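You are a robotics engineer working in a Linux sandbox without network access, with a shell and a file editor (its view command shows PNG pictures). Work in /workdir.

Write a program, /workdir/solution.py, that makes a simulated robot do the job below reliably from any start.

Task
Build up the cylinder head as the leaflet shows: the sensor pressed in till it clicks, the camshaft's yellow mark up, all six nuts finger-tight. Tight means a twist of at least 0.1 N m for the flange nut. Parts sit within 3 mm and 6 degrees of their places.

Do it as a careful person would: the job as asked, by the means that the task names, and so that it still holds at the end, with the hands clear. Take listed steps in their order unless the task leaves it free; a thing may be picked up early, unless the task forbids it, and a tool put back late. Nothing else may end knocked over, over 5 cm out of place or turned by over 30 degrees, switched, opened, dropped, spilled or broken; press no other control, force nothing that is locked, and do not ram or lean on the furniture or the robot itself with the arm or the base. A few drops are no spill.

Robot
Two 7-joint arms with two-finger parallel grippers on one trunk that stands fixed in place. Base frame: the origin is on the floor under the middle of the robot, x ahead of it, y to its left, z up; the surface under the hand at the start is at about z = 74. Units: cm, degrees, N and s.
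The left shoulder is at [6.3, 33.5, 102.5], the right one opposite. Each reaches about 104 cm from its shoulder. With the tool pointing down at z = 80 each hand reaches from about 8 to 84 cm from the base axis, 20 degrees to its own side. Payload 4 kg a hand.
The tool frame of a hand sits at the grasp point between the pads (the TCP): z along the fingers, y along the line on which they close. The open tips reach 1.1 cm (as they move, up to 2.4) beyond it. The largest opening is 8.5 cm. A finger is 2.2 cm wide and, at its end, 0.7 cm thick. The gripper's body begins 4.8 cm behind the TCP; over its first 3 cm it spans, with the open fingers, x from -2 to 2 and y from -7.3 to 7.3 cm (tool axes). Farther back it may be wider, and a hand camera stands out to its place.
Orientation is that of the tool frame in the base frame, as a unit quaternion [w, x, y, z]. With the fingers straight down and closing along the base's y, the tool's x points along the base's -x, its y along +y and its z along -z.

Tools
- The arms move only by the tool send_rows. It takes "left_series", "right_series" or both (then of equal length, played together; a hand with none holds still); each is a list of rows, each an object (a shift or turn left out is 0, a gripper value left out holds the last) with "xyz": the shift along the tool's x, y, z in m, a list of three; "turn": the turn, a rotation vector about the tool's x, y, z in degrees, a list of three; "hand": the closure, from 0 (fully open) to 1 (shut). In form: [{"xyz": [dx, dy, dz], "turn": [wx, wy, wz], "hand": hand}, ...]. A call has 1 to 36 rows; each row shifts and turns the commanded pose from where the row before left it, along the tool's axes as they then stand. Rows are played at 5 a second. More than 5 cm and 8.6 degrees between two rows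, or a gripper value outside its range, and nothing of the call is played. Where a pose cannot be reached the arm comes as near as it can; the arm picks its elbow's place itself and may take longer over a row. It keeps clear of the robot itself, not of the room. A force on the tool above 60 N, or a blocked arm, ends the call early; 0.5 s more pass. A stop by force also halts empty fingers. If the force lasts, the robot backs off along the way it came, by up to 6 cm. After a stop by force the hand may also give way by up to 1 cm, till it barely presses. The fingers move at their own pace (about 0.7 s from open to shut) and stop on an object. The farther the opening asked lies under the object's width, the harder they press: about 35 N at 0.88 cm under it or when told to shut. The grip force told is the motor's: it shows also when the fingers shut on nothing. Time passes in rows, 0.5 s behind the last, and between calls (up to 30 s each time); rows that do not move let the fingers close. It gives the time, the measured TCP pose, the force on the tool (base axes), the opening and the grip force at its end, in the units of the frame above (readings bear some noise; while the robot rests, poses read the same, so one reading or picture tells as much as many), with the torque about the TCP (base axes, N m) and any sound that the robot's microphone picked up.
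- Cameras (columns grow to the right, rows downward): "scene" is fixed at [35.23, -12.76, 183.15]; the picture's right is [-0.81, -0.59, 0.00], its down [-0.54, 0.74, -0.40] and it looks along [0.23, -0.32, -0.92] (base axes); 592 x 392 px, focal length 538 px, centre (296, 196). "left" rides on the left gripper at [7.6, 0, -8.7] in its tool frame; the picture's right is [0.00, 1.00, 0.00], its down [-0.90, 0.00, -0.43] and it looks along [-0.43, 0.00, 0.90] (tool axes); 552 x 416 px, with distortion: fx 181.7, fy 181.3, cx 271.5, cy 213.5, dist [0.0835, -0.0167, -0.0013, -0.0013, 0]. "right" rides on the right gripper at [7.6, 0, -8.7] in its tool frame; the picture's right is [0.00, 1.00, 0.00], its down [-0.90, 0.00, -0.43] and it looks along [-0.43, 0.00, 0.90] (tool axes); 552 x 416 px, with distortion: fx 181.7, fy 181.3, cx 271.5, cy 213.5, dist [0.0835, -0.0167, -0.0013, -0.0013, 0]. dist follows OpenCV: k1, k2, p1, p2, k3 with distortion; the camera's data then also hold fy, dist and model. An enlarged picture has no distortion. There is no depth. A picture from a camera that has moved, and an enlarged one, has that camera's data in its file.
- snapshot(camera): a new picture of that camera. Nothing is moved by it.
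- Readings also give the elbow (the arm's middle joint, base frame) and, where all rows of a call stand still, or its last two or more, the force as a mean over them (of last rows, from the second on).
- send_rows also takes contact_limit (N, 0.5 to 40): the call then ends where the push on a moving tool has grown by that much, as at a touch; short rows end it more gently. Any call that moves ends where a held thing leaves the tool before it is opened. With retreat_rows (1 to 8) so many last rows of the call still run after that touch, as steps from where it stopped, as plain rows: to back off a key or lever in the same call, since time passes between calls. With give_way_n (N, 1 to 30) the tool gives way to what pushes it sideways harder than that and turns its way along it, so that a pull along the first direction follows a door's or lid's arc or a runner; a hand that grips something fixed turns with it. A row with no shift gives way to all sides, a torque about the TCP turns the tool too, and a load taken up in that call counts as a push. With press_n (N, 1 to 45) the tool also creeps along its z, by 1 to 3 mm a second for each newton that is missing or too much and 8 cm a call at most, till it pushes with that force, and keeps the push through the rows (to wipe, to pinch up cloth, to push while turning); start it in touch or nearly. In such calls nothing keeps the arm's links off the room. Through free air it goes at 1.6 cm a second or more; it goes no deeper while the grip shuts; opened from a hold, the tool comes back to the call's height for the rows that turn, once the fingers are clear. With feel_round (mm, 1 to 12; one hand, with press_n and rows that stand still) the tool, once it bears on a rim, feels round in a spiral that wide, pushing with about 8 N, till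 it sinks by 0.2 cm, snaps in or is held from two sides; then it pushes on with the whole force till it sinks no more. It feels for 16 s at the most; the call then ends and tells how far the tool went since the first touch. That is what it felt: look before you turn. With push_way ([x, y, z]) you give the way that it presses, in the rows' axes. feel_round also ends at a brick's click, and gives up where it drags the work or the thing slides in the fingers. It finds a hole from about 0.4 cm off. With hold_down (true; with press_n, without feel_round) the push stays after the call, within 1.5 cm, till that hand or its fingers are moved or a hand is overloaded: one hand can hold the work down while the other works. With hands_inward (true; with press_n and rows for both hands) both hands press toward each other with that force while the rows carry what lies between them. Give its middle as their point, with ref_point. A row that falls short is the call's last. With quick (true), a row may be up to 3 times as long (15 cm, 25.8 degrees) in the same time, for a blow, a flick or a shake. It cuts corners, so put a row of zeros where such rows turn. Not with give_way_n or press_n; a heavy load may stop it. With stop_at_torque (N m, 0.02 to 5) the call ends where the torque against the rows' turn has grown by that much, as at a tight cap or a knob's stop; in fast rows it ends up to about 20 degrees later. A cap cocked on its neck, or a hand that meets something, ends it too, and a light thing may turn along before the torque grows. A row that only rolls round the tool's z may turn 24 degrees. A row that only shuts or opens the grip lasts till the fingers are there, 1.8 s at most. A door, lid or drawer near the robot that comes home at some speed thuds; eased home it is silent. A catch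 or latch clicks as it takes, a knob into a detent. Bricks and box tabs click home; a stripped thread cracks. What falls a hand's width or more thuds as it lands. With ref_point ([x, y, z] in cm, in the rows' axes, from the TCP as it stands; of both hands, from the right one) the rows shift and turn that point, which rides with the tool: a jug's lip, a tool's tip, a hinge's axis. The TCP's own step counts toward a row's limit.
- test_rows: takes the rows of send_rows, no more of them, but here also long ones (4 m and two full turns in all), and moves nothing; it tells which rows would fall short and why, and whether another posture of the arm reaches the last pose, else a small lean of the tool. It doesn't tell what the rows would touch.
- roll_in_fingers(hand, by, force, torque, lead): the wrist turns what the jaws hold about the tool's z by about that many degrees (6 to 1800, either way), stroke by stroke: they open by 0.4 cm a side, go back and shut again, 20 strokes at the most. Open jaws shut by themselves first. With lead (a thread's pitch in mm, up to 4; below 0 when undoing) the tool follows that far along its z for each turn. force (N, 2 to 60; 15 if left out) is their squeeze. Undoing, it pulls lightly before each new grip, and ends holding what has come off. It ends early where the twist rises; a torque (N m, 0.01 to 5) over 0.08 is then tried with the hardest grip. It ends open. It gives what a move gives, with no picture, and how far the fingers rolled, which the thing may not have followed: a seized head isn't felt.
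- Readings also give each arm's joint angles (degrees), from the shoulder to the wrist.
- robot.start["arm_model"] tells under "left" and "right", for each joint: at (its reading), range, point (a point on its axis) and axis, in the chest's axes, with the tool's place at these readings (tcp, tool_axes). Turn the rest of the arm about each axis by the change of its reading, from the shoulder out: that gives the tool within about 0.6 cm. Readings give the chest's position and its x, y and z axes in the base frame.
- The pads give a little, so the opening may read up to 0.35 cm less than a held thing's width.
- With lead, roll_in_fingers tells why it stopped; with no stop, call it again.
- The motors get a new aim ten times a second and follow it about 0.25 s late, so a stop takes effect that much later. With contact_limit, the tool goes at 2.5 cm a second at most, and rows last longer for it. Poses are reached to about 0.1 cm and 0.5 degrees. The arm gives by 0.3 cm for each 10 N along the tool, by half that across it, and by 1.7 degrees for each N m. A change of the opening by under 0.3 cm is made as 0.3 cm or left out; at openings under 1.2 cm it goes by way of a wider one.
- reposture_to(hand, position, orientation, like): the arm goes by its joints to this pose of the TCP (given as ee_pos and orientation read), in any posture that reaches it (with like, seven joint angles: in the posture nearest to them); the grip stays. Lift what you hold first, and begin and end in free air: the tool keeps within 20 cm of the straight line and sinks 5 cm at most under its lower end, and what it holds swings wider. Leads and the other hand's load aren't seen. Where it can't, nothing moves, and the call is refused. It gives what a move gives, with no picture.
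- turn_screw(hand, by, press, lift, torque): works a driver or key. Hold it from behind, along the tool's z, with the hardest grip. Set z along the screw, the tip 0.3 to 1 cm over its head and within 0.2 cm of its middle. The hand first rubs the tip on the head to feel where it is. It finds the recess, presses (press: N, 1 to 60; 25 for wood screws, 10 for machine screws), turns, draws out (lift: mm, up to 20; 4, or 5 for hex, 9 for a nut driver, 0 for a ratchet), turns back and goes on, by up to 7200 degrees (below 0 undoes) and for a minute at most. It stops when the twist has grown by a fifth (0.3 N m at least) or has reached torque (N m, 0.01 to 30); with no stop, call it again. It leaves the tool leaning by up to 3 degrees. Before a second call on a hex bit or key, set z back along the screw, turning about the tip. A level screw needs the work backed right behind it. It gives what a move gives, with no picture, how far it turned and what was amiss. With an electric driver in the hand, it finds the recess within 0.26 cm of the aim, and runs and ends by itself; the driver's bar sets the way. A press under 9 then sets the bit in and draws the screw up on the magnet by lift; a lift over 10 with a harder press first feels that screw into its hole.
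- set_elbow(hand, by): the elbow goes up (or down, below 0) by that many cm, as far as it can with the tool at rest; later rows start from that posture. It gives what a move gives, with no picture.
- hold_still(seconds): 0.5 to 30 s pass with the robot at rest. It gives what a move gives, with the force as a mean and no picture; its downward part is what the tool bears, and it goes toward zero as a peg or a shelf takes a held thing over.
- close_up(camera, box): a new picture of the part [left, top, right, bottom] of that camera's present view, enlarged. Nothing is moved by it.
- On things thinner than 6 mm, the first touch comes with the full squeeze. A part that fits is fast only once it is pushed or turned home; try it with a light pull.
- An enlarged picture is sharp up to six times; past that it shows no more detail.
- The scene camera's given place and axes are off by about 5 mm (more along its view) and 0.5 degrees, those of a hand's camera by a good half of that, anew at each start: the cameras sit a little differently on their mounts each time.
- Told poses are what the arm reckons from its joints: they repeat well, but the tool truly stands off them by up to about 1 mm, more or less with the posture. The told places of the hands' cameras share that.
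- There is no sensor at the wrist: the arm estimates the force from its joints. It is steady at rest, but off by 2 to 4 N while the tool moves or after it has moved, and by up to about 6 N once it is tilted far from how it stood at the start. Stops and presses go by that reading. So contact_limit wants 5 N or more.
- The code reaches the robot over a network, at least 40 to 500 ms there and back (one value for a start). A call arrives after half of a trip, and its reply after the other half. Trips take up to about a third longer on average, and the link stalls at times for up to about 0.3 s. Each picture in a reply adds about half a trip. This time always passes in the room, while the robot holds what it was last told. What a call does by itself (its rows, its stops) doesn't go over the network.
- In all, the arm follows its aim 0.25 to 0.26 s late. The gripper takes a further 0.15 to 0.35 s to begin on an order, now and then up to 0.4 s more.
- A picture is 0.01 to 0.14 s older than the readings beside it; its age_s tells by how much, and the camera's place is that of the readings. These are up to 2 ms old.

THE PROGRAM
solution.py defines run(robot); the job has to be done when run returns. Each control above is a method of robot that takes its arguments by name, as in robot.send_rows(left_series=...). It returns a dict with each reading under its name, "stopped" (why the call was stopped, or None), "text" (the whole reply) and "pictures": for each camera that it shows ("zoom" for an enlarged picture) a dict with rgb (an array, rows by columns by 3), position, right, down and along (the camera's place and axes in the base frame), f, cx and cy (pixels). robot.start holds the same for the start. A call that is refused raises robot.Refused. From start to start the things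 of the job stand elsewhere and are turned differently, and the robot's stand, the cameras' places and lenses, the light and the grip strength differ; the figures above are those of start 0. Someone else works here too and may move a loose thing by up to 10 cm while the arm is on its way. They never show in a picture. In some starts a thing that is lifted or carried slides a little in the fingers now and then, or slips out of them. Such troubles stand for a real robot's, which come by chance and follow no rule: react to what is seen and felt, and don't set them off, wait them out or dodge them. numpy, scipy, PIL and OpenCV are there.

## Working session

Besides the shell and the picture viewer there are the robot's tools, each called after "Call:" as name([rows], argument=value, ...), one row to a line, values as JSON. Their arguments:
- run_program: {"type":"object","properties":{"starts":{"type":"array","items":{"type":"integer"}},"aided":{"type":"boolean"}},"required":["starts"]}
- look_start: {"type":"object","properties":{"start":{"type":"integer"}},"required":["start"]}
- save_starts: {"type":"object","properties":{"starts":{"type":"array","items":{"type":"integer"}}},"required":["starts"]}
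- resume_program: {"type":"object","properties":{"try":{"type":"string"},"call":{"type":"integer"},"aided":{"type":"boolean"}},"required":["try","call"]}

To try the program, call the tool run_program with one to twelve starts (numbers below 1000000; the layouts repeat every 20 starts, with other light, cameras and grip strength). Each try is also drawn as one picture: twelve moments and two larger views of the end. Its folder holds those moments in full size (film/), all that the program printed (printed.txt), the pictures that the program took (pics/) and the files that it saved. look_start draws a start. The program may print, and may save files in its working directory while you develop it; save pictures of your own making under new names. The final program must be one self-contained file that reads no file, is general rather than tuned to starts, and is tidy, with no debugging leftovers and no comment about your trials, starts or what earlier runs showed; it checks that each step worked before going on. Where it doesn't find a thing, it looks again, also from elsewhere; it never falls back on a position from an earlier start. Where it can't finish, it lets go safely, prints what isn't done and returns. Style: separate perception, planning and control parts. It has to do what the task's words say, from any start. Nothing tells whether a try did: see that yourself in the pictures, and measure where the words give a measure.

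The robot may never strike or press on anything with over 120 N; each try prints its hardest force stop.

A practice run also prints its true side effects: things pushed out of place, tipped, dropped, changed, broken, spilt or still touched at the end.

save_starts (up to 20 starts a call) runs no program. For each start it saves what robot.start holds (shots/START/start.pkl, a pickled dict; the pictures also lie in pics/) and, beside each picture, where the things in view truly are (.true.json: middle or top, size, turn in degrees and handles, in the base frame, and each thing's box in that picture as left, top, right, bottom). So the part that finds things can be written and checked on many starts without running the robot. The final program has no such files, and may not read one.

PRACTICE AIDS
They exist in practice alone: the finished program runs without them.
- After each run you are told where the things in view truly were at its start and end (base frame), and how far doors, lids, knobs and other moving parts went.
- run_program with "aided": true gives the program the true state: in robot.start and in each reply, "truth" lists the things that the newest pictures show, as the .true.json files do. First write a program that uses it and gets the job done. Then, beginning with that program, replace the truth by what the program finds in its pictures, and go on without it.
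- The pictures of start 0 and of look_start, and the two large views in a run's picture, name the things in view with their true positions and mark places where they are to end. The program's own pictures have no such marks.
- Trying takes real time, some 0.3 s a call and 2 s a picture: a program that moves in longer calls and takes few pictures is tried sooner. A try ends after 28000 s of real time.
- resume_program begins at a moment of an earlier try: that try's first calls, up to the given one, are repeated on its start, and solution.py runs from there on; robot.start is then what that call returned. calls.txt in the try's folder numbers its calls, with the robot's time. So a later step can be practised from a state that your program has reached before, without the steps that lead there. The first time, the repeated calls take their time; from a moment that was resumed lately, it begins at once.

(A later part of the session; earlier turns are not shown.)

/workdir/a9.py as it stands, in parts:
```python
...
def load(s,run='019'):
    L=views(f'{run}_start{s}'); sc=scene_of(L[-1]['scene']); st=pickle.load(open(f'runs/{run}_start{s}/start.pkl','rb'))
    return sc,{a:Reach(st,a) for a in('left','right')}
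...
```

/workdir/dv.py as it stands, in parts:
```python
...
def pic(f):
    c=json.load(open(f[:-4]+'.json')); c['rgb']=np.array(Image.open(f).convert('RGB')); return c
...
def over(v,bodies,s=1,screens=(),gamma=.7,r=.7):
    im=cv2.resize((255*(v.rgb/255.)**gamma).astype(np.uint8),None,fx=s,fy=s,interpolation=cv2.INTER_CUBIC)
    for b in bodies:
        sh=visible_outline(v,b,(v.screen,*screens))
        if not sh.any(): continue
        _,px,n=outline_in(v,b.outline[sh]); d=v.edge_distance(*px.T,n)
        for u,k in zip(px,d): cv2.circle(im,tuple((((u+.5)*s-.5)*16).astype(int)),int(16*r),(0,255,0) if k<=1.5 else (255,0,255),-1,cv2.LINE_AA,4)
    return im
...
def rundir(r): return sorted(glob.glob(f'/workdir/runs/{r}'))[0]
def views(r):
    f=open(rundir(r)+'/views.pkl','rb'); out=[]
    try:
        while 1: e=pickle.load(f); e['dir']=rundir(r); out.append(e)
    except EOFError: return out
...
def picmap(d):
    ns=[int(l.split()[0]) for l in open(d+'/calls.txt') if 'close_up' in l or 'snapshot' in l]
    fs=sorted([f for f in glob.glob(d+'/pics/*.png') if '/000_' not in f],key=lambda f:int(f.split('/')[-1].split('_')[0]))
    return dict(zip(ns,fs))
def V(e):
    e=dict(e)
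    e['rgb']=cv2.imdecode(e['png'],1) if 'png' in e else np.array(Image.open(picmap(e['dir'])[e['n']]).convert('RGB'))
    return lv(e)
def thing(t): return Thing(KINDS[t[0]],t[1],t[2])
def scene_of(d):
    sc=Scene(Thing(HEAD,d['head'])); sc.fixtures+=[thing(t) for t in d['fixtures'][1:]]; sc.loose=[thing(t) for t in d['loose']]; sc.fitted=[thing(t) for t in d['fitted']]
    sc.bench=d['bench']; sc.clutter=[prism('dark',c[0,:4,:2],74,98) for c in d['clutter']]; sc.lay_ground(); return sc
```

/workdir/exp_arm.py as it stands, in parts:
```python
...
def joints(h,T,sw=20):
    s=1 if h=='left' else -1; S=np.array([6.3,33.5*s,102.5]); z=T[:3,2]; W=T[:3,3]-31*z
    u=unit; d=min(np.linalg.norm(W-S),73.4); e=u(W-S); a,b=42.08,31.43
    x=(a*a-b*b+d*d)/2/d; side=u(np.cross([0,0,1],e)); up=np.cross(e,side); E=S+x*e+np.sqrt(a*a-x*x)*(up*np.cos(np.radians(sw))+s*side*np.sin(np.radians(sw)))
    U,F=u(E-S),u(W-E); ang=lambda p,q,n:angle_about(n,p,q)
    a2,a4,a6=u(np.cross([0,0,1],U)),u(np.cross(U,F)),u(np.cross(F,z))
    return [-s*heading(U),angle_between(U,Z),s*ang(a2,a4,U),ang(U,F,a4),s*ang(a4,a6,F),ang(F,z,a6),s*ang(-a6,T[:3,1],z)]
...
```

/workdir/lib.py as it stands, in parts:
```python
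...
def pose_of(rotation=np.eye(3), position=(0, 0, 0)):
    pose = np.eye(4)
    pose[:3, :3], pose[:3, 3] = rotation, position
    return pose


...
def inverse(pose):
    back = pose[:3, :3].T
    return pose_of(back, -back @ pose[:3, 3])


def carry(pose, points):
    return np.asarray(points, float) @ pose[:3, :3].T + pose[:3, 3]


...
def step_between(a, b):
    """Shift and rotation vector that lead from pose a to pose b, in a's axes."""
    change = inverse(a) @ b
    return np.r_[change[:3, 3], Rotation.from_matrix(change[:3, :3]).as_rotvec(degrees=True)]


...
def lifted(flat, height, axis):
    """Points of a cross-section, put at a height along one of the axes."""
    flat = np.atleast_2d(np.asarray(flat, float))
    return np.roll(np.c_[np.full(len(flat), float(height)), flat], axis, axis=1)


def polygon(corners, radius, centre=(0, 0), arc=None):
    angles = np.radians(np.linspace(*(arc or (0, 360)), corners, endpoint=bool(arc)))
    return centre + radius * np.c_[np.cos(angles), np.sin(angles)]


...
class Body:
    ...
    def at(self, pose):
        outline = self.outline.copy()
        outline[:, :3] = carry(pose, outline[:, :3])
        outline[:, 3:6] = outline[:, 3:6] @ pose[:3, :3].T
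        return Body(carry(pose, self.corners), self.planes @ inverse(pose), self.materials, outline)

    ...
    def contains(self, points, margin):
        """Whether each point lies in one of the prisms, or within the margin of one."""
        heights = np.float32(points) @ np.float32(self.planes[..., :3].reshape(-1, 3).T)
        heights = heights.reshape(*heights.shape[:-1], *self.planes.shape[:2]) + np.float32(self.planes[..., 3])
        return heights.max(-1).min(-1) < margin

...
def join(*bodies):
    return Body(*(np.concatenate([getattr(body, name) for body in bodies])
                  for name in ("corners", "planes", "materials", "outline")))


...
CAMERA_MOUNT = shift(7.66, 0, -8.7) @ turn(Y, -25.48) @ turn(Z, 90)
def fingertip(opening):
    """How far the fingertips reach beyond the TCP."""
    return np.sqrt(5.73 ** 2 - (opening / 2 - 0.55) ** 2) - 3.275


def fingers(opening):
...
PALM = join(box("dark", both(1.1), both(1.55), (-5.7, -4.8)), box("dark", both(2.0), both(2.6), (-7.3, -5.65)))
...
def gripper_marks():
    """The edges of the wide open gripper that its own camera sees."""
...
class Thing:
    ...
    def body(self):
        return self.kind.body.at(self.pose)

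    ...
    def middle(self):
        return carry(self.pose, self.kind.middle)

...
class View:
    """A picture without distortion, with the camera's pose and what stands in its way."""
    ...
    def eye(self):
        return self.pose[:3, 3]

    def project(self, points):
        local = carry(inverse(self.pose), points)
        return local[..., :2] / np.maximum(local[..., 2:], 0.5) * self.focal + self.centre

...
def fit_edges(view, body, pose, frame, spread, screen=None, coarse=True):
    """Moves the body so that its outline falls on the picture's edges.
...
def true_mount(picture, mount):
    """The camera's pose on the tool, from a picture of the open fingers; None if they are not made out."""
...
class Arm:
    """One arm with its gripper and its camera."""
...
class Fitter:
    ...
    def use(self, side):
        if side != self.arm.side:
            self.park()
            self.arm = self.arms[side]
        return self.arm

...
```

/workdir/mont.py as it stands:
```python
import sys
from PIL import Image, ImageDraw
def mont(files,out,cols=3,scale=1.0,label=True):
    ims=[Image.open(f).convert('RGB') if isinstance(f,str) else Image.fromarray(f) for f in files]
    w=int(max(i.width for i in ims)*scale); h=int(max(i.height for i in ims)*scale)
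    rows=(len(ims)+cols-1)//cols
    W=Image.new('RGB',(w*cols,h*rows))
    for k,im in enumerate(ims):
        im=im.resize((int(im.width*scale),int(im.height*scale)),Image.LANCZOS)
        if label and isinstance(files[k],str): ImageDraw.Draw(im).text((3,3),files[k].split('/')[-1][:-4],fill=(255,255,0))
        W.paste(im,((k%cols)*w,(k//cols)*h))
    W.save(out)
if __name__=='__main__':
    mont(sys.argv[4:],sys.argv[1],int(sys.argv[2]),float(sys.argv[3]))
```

View /workdir/v/a.png

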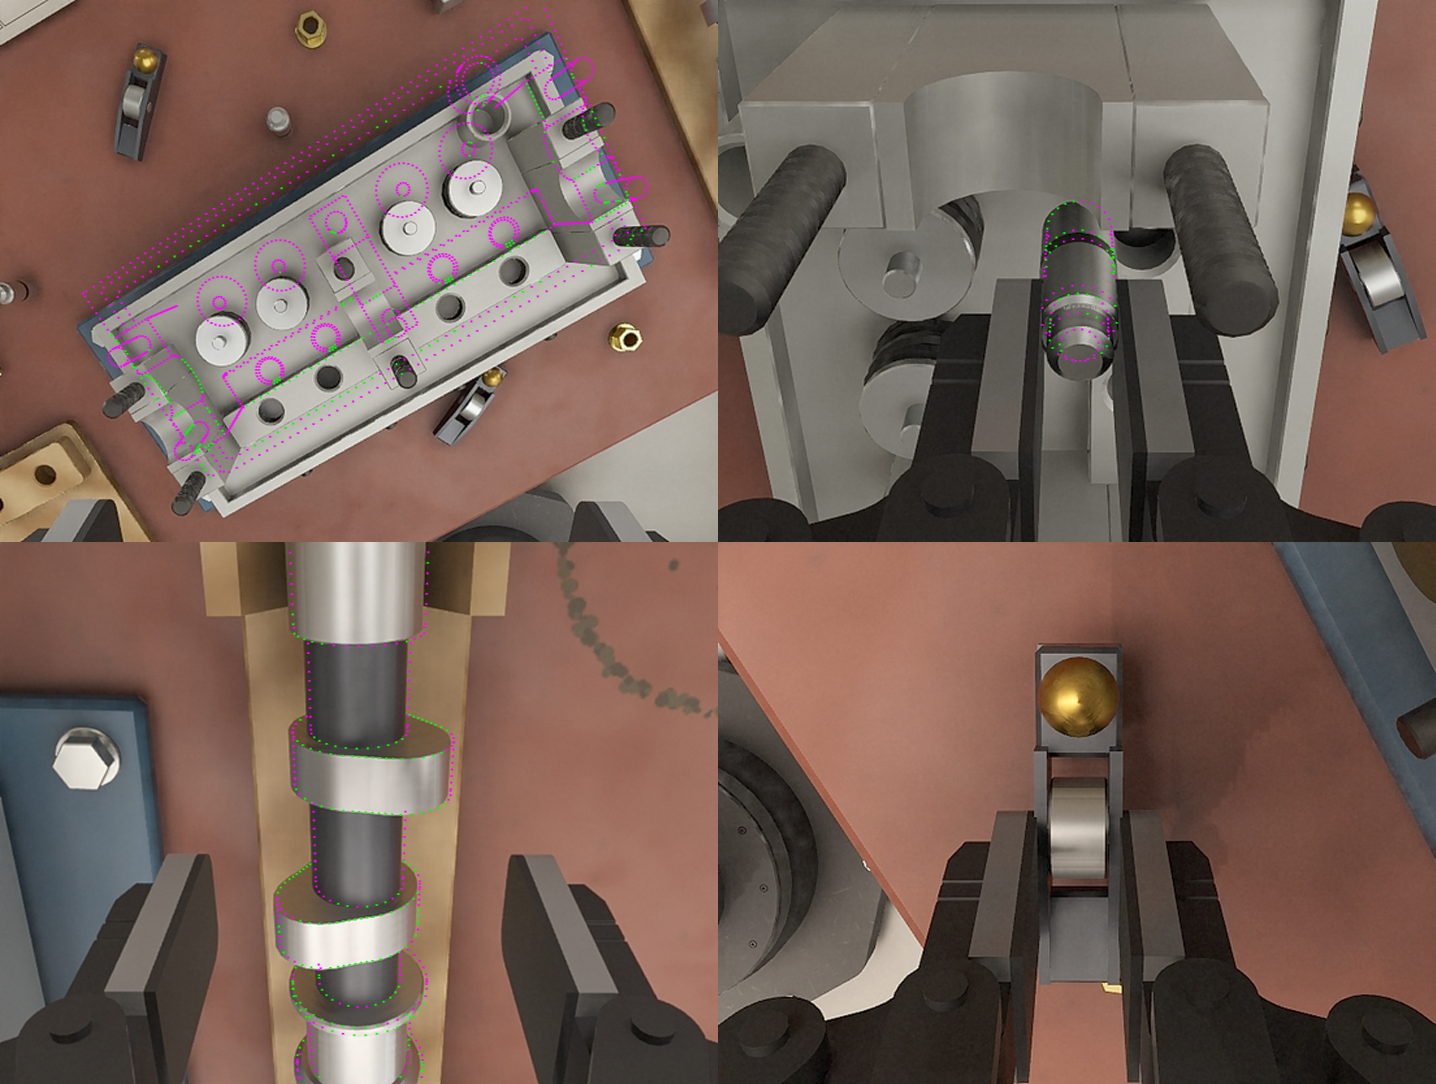

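```bash
cd /workdir; for s in 8 9 11; do echo == $s; grep -B24 -m1 "TROUBLE put" runs/019_start$s/log.txt | grep -v "head s" | cut -c1-170 | awk 'NR<9 || NR>16'; done; echo == 14;  grep -E "looked|TROUBLE|lying|swept" runs/019_start14/log.txt | head -48 | cut -c1-200
```

```text
== 8
[ 127  244.5]   seated s 0.83 [0.03, 0.02, 0.01, -0.06, 0.04, -0.08]
[ 129  250.1]   looked follower[-17.0, -4.41, 1.46] up[0.0, 0.0, 1.0] s0.66 => ['follower[-16.91, -4.48, 1.2] up[0.17, 0.18, 0.97] s0.89']
[ 129  250.1] TAKE r follower[-16.91, -4.48, 1.2] up[0.17, 0.18, 0.97] s0.89 cost 3.54 w 1.4 lean 27 15 hold [0.34, 0.0, 3.45] -> [-3.5, 0.0, 8.2]
[ 131  254.8]   lying [-0.0, 0.0, 0.0, -0.0, -0.0, -0.01] s 0.9 227
[ 135  262.3]   held w 1.39 F [-1.4, -1.8, -0.8] M [0.13, -0.2, 0.03]
[ 137  266.0]   inhand  s 0.86 [-0.0, 0.01, -0.0, 0.0, 0.0, -0.03] true-fit [-0.06, -0.07, -0.08] tilt 0
[ 138  268.2]    . send_rows r 4 {'contact_limit': 6.0} [-3.63, -1.18, 12.69] F [-1.2, -1.9, 1.6] w 1.39 stopped in row 4 (right hand): the force on the tool changed 
[ 139  269.7]    . send_rows r 7 {'contact_limit': 6.0} [-3.62, -1.18, 12.7] F [-1.6, -1.8, 1.3] w 1.39 stopped in row 3 (right hand): the force on the tool changed 
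[ 149  284.3]   lower False [-0.01, 0.07, 1.18]
[ 152  287.8]   inhand  s 0.88 [0.0, -0.0, -0.0, 0.46, 0.01, 0.07] true-fit [-0.05, -0.02, -0.1] tilt 2
[ 154  291.5]    . send_rows r 7 {'contact_limit': 6.0} [-3.77, -1.24, 12.49] F [-0.8, -1.7, 1.4] w 1.39 stopped in row 3 (right hand): the force on the tool changed 
[ 154  291.5]   lower False [-0.1, 0.01, 1.06]
[ 155  292.8] TROUBLE put the roller follower does not go into its place
== 9
[ 110  203.5]   seated s 0.82 [-0.01, 0.03, -0.05, -0.17, -0.07, 0.43]
[ 112  206.8]   looked follower[0.89, -10.95, 0.68] up[-0.0, 0.0, 1.0] s0.82 => ['follower[0.83, -10.91, 0.66] up[-0.0, 0.0, 1.0] s0.85']
[ 112  206.8] TAKE r follower[0.83, -10.91, 0.66] up[-0.0, 0.0, 1.0] s0.85 cost 3.1 w 1.4 lean 15 15 hold [-0.34, 0.0, 3.45] -> [-3.5, 0.0, 8.2]
[ 114  211.0]   lying [-0.04, -0.01, 0.0, 0.0, 0.0, 0.02] s 0.85 232
[ 118  218.2]   held w 1.39 F [1.7, -1.0, -1.4] M [0.21, 0.21, -0.15]
[ 120  222.0]   inhand  s 0.86 [0.03, 0.0, -0.01, 0.36, -0.44, -0.3] true-fit [0.03, 0.01, 0.04] tilt 0
[ 122  225.4]    . send_rows r 7 {'contact_limit': 6.0} [-3.61, -1.14, 12.7] F [1.7, 0.4, 1.4] w 1.39 stopped in row 2 (right hand): the force on the tool changed 
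[ 122  225.4]   lower False [-0.08, 0.04, 1.26]
[ 135  242.7]   inhand  s 0.85 [0.0, 0.0, 0.0, -0.03, -0.06, 0.03] true-fit [-0.0, 0.02, -0.01] tilt 1
[ 137  246.2]    . send_rows r 7 {'contact_limit': 6.0} [-3.59, -1.14, 12.69] F [-0.2, 0.8, 1.9] w 1.39 stopped in row 3 (right hand): the force on the tool changed 
[ 137  246.2]   lower False [-0.07, 0.01, 1.24]
[ 138  247.3] TROUBLE put the roller follower does not go into its place
== 11
[ 129  246.1]   seated s 0.79 [0.01, 0.01, 0.02, -0.42, 0.16, -0.48]
[ 131  251.0]   looked follower[-8.36, 16.25, 0.65] up[0.0, -0.0, 1.0] s0.82 => ['follower[-8.36, 16.26, 0.66] up[-0.0, -0.0, 1.0] s0.82']
[ 131  251.0] TAKE l follower[-8.36, 16.26, 0.66] up[-0.0, -0.0, 1.0] s0.82 cost 2.93 w 1.4 lean 15 15 hold [0.34, 0.0, 3.45] -> [-3.5, -0.0, 8.2]
[ 133  255.1]   lying [0.0, 0.03, 0.0, 0.0, -0.0, -0.06] s 0.89 227
[ 137  261.7]   held w 1.4 F [-1.5, 0.2, -0.8] M [0.04, -0.1, -0.13]
[ 139  264.7]   inhand  s 0.79 [-0.04, -0.01, -0.01, 0.08, -0.03, -0.28] true-fit [-0.05, -0.07, 0.0] tilt 0
[ 140  266.6]    . send_rows l 4 {'contact_limit': 6.0} [-3.56, -1.25, 12.68] F [-2.1, 1.0, -0.8] w 1.4 stopped in row 4 (left hand): the force on the tool changed  
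[ 141  268.0]    . send_rows l 7 {'contact_limit': 6.0} [-3.48, -1.27, 12.7] F [-1.8, 0.7, -0.2] w 1.4 stopped in row 4 (left hand): the force on the tool changed  
[ 151  281.6]   lower False [-0.0, -0.06, 1.16]
[ 154  284.8]   inhand  s 0.8 [-0.01, 0.0, 0.0, -0.14, -0.29, -0.12] true-fit [-0.11, -0.06, -0.03] tilt 0
[ 156  288.0]    . send_rows l 7 {'contact_limit': 6.0} [-3.61, -1.21, 12.66] F [-2.2, -0.2, 1.9] w 1.4 stopped in row 3 (left hand): the force on the tool changed  
[ 156  288.0]   lower False [-0.05, -0.01, 1.22]
[ 157  289.1] TROUBLE put the roller follower does not go into its place
== 14
[  13   20.9]   swept [0, 2] 
[  17   29.9]   swept [-34, 2] 
[  24   37.0]   swept [36, 2] 
[  26   48.7]   looked adjuster[-11.82, 10.05, 1.6] up[0.0, -0.0, 1.0] s0.78 => ['adjuster[-11.85, 10.04, 1.6] up[-0.0, 0.0, 1.0] s0.83']
[  28   52.3]   lying [-0.04, -0.03, 0.0, 0.0, -0.0, 0.08] s 0.78 145
[  42   78.6]   looked adjuster[-8.63, -12.86, 1.6] up[-0.0, -0.0, 1.0] s0.67 => ['adjuster[-8.48, -12.93, 1.6] up[0.0, -0.0, 1.0] s0.81']
[  44   82.8]   lying [-0.04, 0.05, -0.0, 0.0, 0.0, 0.07] s 0.79 146
[  58  108.0]   looked adjuster[-14.0, -13.71, 1.6] up[-0.0, 0.0, 1.0] s0.80 => ['adjuster[-13.96, -13.69, 1.6] up[0.0, -0.0, 1.0] s0.80']
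[  60  111.9]   lying [-0.07, 0.01, -0.0, -0.0, 0.0, -0.08] s 0.83 144
[  74  136.9]   looked adjuster[9.34, 8.6, 1.6] up[0.0, 0.0, 1.0] s0.81 => []
[  77  140.7]   swept [0, -9] []
[  80  144.9]   swept [0, 14] ['follower[-9.98, 15.98, 0.65] up[0.0, -0.0, 1.0] s0.81', 'follower[5.34, 14.56, 0.63] up[0.0, 0.0, 1.0] s0.78', 'adjuster[9.44, 8.42, 1.6] up[0.0, -0.0, 1.0] s0.67']
[  82  149.7]   looked adjuster[9.44, 8.42, 1.6] up[0.0, -0.0, 1.0] s0.67 => []
[  85  153.5]   swept [0, -9] []
[  88  157.7]   swept [0, 14] ['follower[-9.98, 15.98, 0.65] up[0.0, -0.0, 1.0] s0.81', 'follower[5.35, 14.57, 0.64] up[0.0, -0.0, 1.0] s0.76', 'adjuster[9.43, 8.41, 1.59] up[0.0, 0.0, 1.0] s0.68']
[  90  162.4]   looked adjuster[9.43, 8.41, 1.59] up[0.0, 0.0, 1.0] s0.68 => []
[  93  166.2]   swept [0, -9] []
[  96  170.4]   swept [0, 14] ['follower[-9.98, 15.98, 0.65] up[0.0, -0.0, 1.0] s0.81', 'follower[5.33, 14.57, 0.64] up[0.0, -0.0, 1.0] s0.77', 'adjuster[9.42, 8.42, 1.59] up[0.0, -0.0, 1.0] s0.71']
[  98  175.1]   looked adjuster[9.42, 8.42, 1.59] up[0.0, -0.0, 1.0] s0.71 => []
[ 101  178.9]   swept [0, -9] []
[ 104  183.2]   swept [0, 14] ['follower[-9.98, 15.98, 0.65] up[0.0, -0.0, 1.0] s0.81', 'follower[5.33, 14.59, 0.64] up[0.0, -0.0, 1.0] s0.77', 'adjuster[9.42, 8.46, 1.59] up[0.0, -0.0, 1.0] s0.76']
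[ 104  183.2] TROUBLE choose no lash adjuster stays to be taken
[ 110  191.1]   swept [1.99, 8.69] ['follower[5.32, 14.55, 0.64] up[0.0, -0.0, 1.0] s0.77', 'adjuster[9.42, 8.43, 1.59] up[0.0, -0.0, 1.0] s0.66']
[ 118  205.8]   looked adjuster[9.42, 8.43, 1.59] up[0.0, -0.0, 1.0] s0.66 => []
[ 121  209.6]   swept [0, -9] []
[ 124  213.8]   swept [0, 14] ['follower[-9.98, 15.98, 0.65] up[0.0, -0.0, 1.0] s0.81', 'follower[5.32, 14.59, 0.65] up[0.0, -0.0, 1.0] s0.77', 'adjuster[9.43, 8.44, 1.59] up[-0.0, -0.0, 1.0] s0.64']
[ 126  218.6]   looked adjuster[9.43, 8.44, 1.59] up[-0.0, -0.0, 1.0] s0.64 => []
[ 129  222.3]   swept [0, -9] []
[ 132  226.5]   swept [0, 14] ['follower[-9.98, 15.98, 0.65] up[0.0, -0.0, 1.0] s0.81', 'follower[5.35, 14.57, 0.64] up[0.0, -0.0, 1.0] s0.80']
[ 134  231.3]   swept [-30, -6] ['follower[-27.27, -12.65, 0.98] up[0.12, -0.12, 0.99] s0.67']
[ 138  234.7]   swept [-30, 16] ['follower[-31.42, 18.29, 0.65] up[0.0, -0.0, 1.0] s0.80']
[ 142  241.3]   swept [32, -6] ['cap[36.72, -13.63, 1.0] up[0.0, 0.0, 1.0] s0.94', 'nut[27.39, -12.99, 0.5] up[0.0, 0.0, 1.0] s0.84', 'nut[34.95, 0.28, 0.5] up[-0.0, 0.0, 1.0] s0.78', 'nut[31.62, -8.1
[ 144  248.0]   looked adjuster[9.37, 8.62, 1.6] up[0.0, -0.0, 1.0] s0.88 => []
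[ 147  251.9]   swept [0, -9] []
[ 150  256.1]   swept [0, 14] ['follower[-9.98, 15.98, 0.65] up[0.0, -0.0, 1.0] s0.81', 'follower[5.33, 14.58, 0.63] up[0.0, 0.0, 1.0] s0.80']
[ 152  260.9]   swept [-30, -6] ['follower[-27.27, -12.65, 0.98] up[0.12, -0.12, 0.99] s0.67']
[ 155  264.3]   swept [-30, 16] ['follower[-31.42, 18.29, 0.65] up[0.0, -0.0, 1.0] s0.80']
[ 158  270.2]   swept [32, -6] ['cap[36.72, -13.63, 1.0] up[0.0, 0.0, 1.0] s0.94', 'nut[27.39, -12.99, 0.5] up[0.0, 0.0, 1.0] s0.84', 'nut[34.95, 0.28, 0.5] up[-0.0, 0.0, 1.0] s0.78', 'nut[31.62, -8.1
[ 160  275.6]   looked adjuster[9.35, 8.59, 1.6] up[0.0, -0.0, 1.0] s0.89 => []
[ 163  279.3]   swept [0, -9] []
[ 166  283.5]   swept [0, 14] ['follower[-9.98, 15.98, 0.65] up[0.0, -0.0, 1.0] s0.81', 'follower[5.34, 14.57, 0.62] up[0.0, 0.0, 1.0] s0.79', 'adjuster[9.44, 8.42, 1.59] up[-0.0, -0.0, 1.0] s0.67']
[ 166  283.5] TROUBLE choose no lash adjuster stays to be taken
[ 172  291.5]   swept [2.07, 8.62] ['follower[5.33, 14.59, 0.62] up[0.0, 0.0, 1.0] s0.72', 'adjuster[9.42, 8.47, 1.59] up[-0.0, -0.0, 1.0] s0.62']
[ 180  306.3]   looked adjuster[9.42, 8.47, 1.59] up[-0.0, -0.0, 1.0] s0.62 => []
[ 183  310.6]   swept [0, -9] []
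[ 186  314.9]   swept [0, 14] ['follower[-9.98, 15.98, 0.65] up[0.0, -0.0, 1.0] s0.81', 'follower[5.32, 14.57, 0.63] up[0.0, 0.0, 1.0] s0.79', 'adjuster[9.42, 8.42, 1.6] up[-0.0, -0.0, 1.0] s0.74']
[ 188  319.6]   looked adjuster[9.42, 8.42, 1.6] up[-0.0, -0.0, 1.0] s0.74 => []
[ 191  323.4]   swept [0, -9] []
```

```bash
cd /workdir; export OMP_NUM_THREADS=1; cat > a11.py <<'E'
from dv import *
np.set_printoptions(suppress=True,precision=2,linewidth=200)
for s in (8,9,11):
    J=pickle.load(open(f'runs/019_start{s}/joints.pkl','rb')); H=pickle.load(open(f'runs/019_start{s}/scene.pkl','rb'))['head']
    n=0
    for h,p,q,j,el in J:
        T=inverse(H)@pose_of(Rotation.from_quat([*q[1:],q[0]]).as_matrix(),p)
        if np.linalg.norm(T[:3,3]-[-3.6,-1.18,12.69])<.15 and n<2:
            n+=1
            for st in ((0,-2.4),(0,2.4)):
                rim=carry(inverse(T),lifted(polygon(24,.4,st),14.25,2)); F=join(fingers(1.4),PALM)
                m=[m for m in np.arange(-.5,3,.05) if F.contains(rim,m).any()]
                print(s,st,rim.mean(0),'model gap',m and round(m[0],2))
print(fingertip(1.4))
E
python3 a11.py; cat > a12.py <<'E'
from dv import *
import matplotlib; matplotlib.use('Agg')
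E
python3 a12.py; ls runs/019_start9/film | head -20; ls runs/019_start9/pics | wc -l
```

```text
8 (0, -2.4) [-0.79  3.61 -1.84] model gap 0.1
8 (0, 2.4) [ 3.84  3.64 -0.6 ] model gap 1.75
8 (0, -2.4) [-0.79  3.61 -1.83] model gap 0.1
8 (0, 2.4) [ 3.85  3.63 -0.59] model gap 1.75
9 (0, -2.4) [ 0.81 -3.6  -1.83] model gap 0.1
9 (0, 2.4) [-3.83 -3.6  -0.59] model gap 1.75
9 (0, -2.4) [ 0.81 -3.6  -1.84] model gap 0.1
9 (0, 2.4) [-3.82 -3.6  -0.59] model gap 1.75
11 (0, -2.4) [-0.7   3.55 -1.82] model gap 0.1
11 (0, 2.4) [ 3.94  3.55 -0.57] model gap 1.75
11 (0, -2.4) [-0.7   3.58 -1.82] model gap 0.1
11 (0, 2.4) [ 3.94  3.54 -0.58] model gap 1.75
2.4530363127340595
00_0s.png
01_37s.png
02_80s.png
03_125s.png
04_179s.png
05_249s.png
06_390s.png
07_539s.png
08_723s.png
09_845s.png
10_994s.png
11_1108s.png
446Traceback (most recent call last):
  File "/workdir/a12.py", line 2, in <module>
    import matplotlib; matplotlib.use('Agg')
    ^^^^^^^^^^^^^^^^^
ModuleNotFoundError: No module named 'matplotlib'
```

```bash
cd /workdir; export OMP_NUM_THREADS=1; cat > a10.py <<'E'
from dv import *
np.set_printoptions(suppress=True,precision=2,linewidth=200)
I=[]
L=views('019_start5'); 
for e in L:
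    if e['n']>45: break
    if not e['scene']: continue
    T=[t for t in e['truth'] or [] if t['name']=='lash adjuster' and np.linalg.norm(np.subtract(t['centre'][:2],(24.7,73.8)))<9 ]
    b=[thing(t).middle for t in e['scene']['loose'] if t[0]=='lash adjuster' and np.linalg.norm(thing(t).middle[:2]-(24.7,73.8))<3]
    print(e['n'],e['tag'][0],[(t['centre'],t['tilt']) for t in T],b,e['pose'][:3,3])
for n in (29,31,37,39):
    e=[e for e in L if e['n']==n][0]; sc=scene_of(e['scene']); v=V(e)
    I.append(over(v,[t.body for t in sc.loose]+([thing(e['load']).body.at(e['pose'])] if e['load'] else []),1.3,r=.5))
mont(I,'v/a.png',2,1)
E
python3 a10.py
```

```text
7 survey [([24.7, 73.8, 75.8], 0)] [] [ 53.37  44.86 101.4 ]
9 sweep [([24.7, 73.8, 75.8], 0)] [] [ 53.41  45.   101.89]
10 sweep [([24.7, 73.8, 75.8], 0)] [] [ 53.41  45.   101.88]
11 sweep [([24.7, 73.8, 75.8], 0)] [] [ 53.41  45.   101.89]
12 sweep [([24.7, 73.8, 75.8], 0)] [] [ 53.41  45.   101.89]
13 sweep [([24.7, 73.8, 75.8], 0)] [] [ 53.41  45.   101.88]
15 sweep [([24.7, 73.8, 75.8], 0)] [] [ 31.36  65.96 102.  ]
16 sweep [([24.7, 73.8, 75.8], 0)] [] [ 31.36  65.96 101.99]
17 sweep [([24.7, 73.8, 75.8], 0)] [array([23.93, 73.81, 75.6 ])] [ 31.36  65.96 101.99]
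18 sweep [([24.7, 73.8, 75.8], 0)] [array([23.94, 73.81, 75.6 ])] [ 31.36  65.96 101.99]
19 sweep [([24.7, 73.8, 75.8], 0)] [array([23.94, 73.81, 75.6 ])] [ 31.36  65.96 101.99]
20 sweep [([24.7, 73.8, 75.8], 0)] [array([23.94, 73.81, 75.6 ])] [ 31.36  65.96 101.99]
22 sweep [([24.7, 73.8, 75.8], 0)] [array([23.94, 73.81, 75.6 ])] [ 77.06  21.68 101.65]
23 sweep [([24.7, 73.8, 75.8], 0)] [array([23.94, 73.81, 75.6 ])] [ 77.06  21.69 101.64]
24 sweep [([24.7, 73.8, 75.8], 0)] [array([23.94, 73.81, 75.6 ])] [ 77.06  21.69 101.64]
25 sweep [([24.7, 73.8, 75.8], 0)] [array([23.94, 73.81, 75.6 ])] [ 77.06  21.68 101.64]
26 sweep [([24.7, 73.8, 75.8], 0)] [array([23.94, 73.81, 75.6 ])] [ 77.06  21.68 101.64]
27 sweep [([24.7, 73.8, 75.8], 0)] [array([23.94, 73.81, 75.6 ])] [ 77.06  21.68 101.64]
29 look_at [([24.7, 73.8, 75.8], 0)] [array([23.94, 73.81, 75.6 ])] [24.   73.76 85.59]
31 take [([24.7, 73.8, 75.8], 0)] [array([24.54, 73.37, 75.62])] [24.56 73.41 81.4 ]
37 put [] [] [60.78 38.27 86.84]
39 put [([26.0, 75.9, 76.0], 0)] [] [25.81 75.3  78.56]
44 put [([26.0, 75.8, 76.1], 1)] [] [25.73 75.23 78.62]
```

View /workdir/v/a.png

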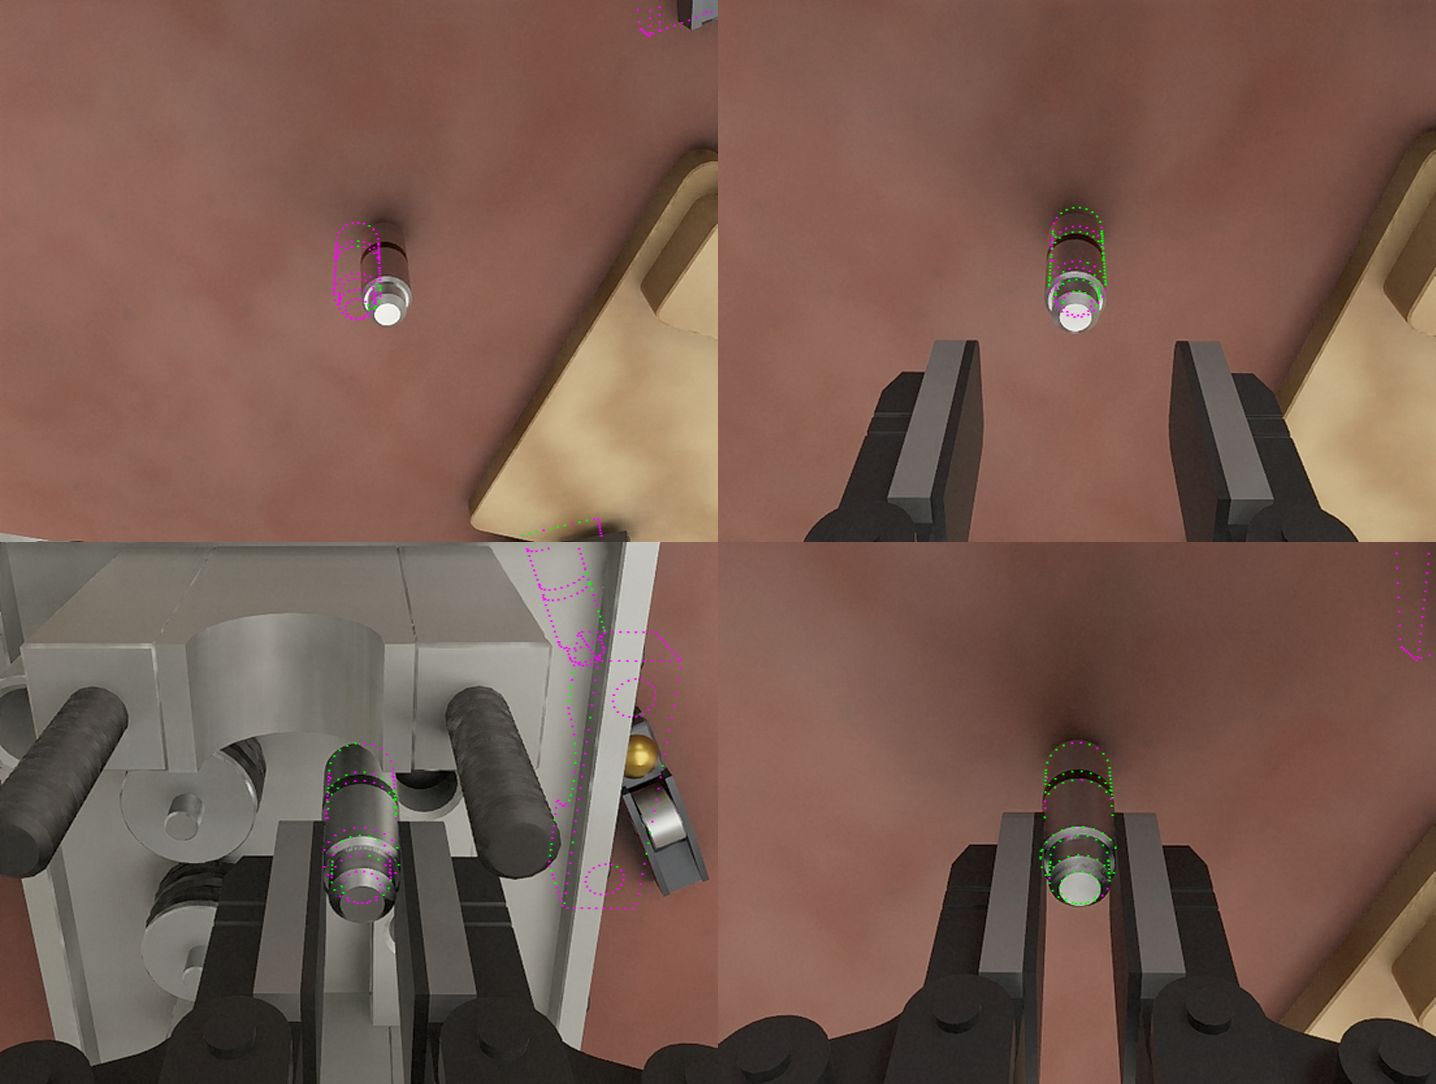

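```bash
cd /workdir; export OMP_NUM_THREADS=1; cat > a10.py <<'E'
from dv import *
np.set_printoptions(suppress=True,precision=2,linewidth=200)
I=[]
for s in (5,1,2,8,9,11,13,14,15,19):
    d=rundir(f'019_start{s}'); st=pickle.load(open(d+'/start.pkl','rb')); pm=picmap(d); ns=sorted(pm)[:2]; L=views(f'019_start{s}')
    for side,n in zip(('left','right'),ns):
        class Rb: start=st
        a=Arm(Rb,side); p=pic(pm[n]); t=time.time(); m=true_mount(p,a.told_mount)
        v=View(p,m); f=fit_edges(v,gripper_marks(),np.eye(4),m,[1e-3]*6,coarse=False)
        print(s,side,round(p['f']),step_between(a.told_mount,m),round(f.support,2),f.samples)
        if s==5: I.append(over(v,[gripper_marks()],1.5,r=.7))
mont(I,'v/a.png',2,1)
E
python3 a10.py
```

```text
5 left 367 [ 0.03  0.2  -0.29 -0.26 -1.07  0.12] 0.98 170
5 right 366 [ 0.25  0.11  0.31  0.09  0.02 -0.19] 1.0 170
1 left 366 [ 0.12 -0.04 -0.24 -0.18 -0.34 -0.12] 1.0 170
1 right 366 [ 0.13 -0.24  0.03 -0.1   0.21  0.11] 1.0 170
2 left 368 [-0.03  0.15 -0.23  0.27  0.07 -0.05] 1.0 170
2 right 366 [-0.01 -0.02 -0.28 -0.26  0.07 -0.07] 1.0 170
8 left 367 [-0.03  0.1  -0.23  0.   -0.13 -0.28] 1.0 170
8 right 366 [-0.01  0.22 -0.02 -0.27 -0.07 -0.  ] 1.0 170
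9 left 368 [ 0.2   0.03 -0.03  0.18  0.06  0.09] 1.0 170
9 right 368 [ 0.11  0.13  0.14  0.15 -0.08  0.46] 1.0 170
11 left 369 [ 0.12  0.24  0.3  -0.01  0.17 -0.1 ] 1.0 170
11 right 366 [ 0.21 -0.04 -0.16 -0.12  0.06 -0.11] 1.0 170
13 left 368 [-0.16 -0.05 -0.04 -0.26  0.03 -0.34] 1.0 170
13 right 366 [ 0.19 -0.    0.23 -0.51 -0.19  0.27] 1.0 170
14 left 368 [-0.03  0.1   0.45  0.17 -0.16  0.05] 1.0 169
14 right 366 [ 0.12 -0.15 -0.59 -0.12 -0.1   0.27] 1.0 170
15 left 368 [-0.21  0.21  0.22 -0.07 -0.07  0.12] 1.0 170
15 right 366 [-0.11  0.13 -0.27 -0.16 -0.26  0.17] 1.0 170
19 left 368 [-0.12  0.39 -0.29 -0.1  -0.05  0.05] 1.0 170
19 right 366 [-0.   -0.24  0.04 -0.21 -0.2   0.36] 1.0 170
```

View /workdir/v/a.png

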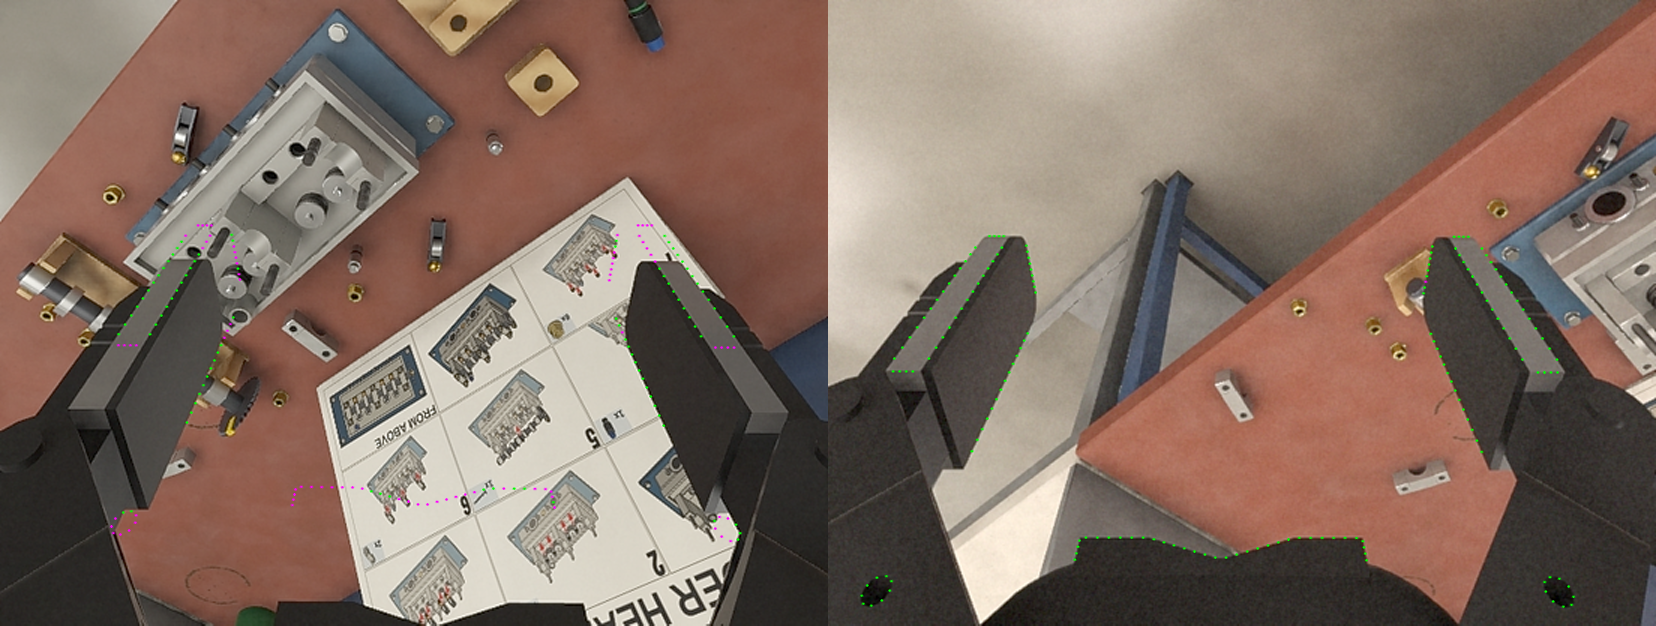

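```bash
cd /workdir; export OMP_NUM_THREADS=1; cat > a10.py <<'E'
from dv import *
np.set_printoptions(suppress=True,precision=2,linewidth=200)
s=5
d=rundir(f'019_start{s}'); st=pickle.load(open(d+'/start.pkl','rb')); pm=picmap(d); ns=sorted(pm)[:2]
class Rb: start=st
a=Arm(Rb,'left'); p=pic(pm[ns[0]]); print({k:v for k,v in p.items() if k!='rgb'}); print(step_between(CAMERA_MOUNT,a.told_mount))
print(pm[ns[0]],pm[ns[1]]); print({k:v for k,v in st['pictures']['left'].items() if k!='rgb'})
print({k:v for k,v in pic(pm[ns[1]]).items() if k!='rgb'})
m=true_mount(p,a.told_mount); v=View(p,m); f=fit_edges(v,gripper_marks(),np.eye(4),m,[1e-3]*6,coarse=False); print(f)
print(v.project([[1.052, 0, -5.062],[0.7, 4.272, 1.126]]))
mont([over(v,[gripper_marks()],1,r=.7),st['pictures']['left']['rgb'],st['pictures']['right']['rgb']],'v/a.png',3,1)
E
python3 a10.py; head -3 runs/019_start5/calls.txt
```

```text
{'position': [31.05, 57.18, 121.37], 'right': [0.0009, 1.0, -0.0001], 'down': [0.9026, -0.0008, 0.4306], 'along': [0.4306, -0.0005, -0.9026], 'f': 367.3, 'cx': 276.1, 'cy': 101.4, 'age_s': 0.029}
[-0.    0.03 -0.01 -0.02 -0.01  0.02]
/workdir/runs/019_start5/pics/001_zoom.png /workdir/runs/019_start5/pics/004_zoom.png
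{'position': array([ 31.04,  57.19, 121.37]), 'right': array([0., 1., 0.]), 'down': array([ 0.9 , -0.  ,  0.43]), 'along': array([ 0.43, -0.  , -0.9 ]), 'f': 181.7, 'cx': 271.5, 'cy': 213.5, 'fy': 181.3, 'dist': array([ 0.08, -0.02, -0.  , -0.  ,  0.  ]), 'model': 'radial', 'age_s': 0.03}
{'position': [29.81, 2.7, 119.28], 'right': [-0.0007, 1.0, 0.0008], 'down': [0.9023, 0.0002, 0.4309], 'along': [0.4309, 0.001, -0.9023], 'f': 365.9, 'cx': 273.3, 'cy': 99.1, 'age_s': 0.046}
Fit(pose=array([[ 1., -0., -0., -0.],
       [ 0.,  1., -0., -0.],
       [ 0.,  0.,  1., -0.],
       [ 0.,  0.,  0.,  1.]]), support=np.float64(0.9764705882352941), samples=170)
[[281.38 336.63]
 [411.48 154.21]]
1 0.3 s close_up
2 5.2 s send_rows
3 5.8 s close_up
```

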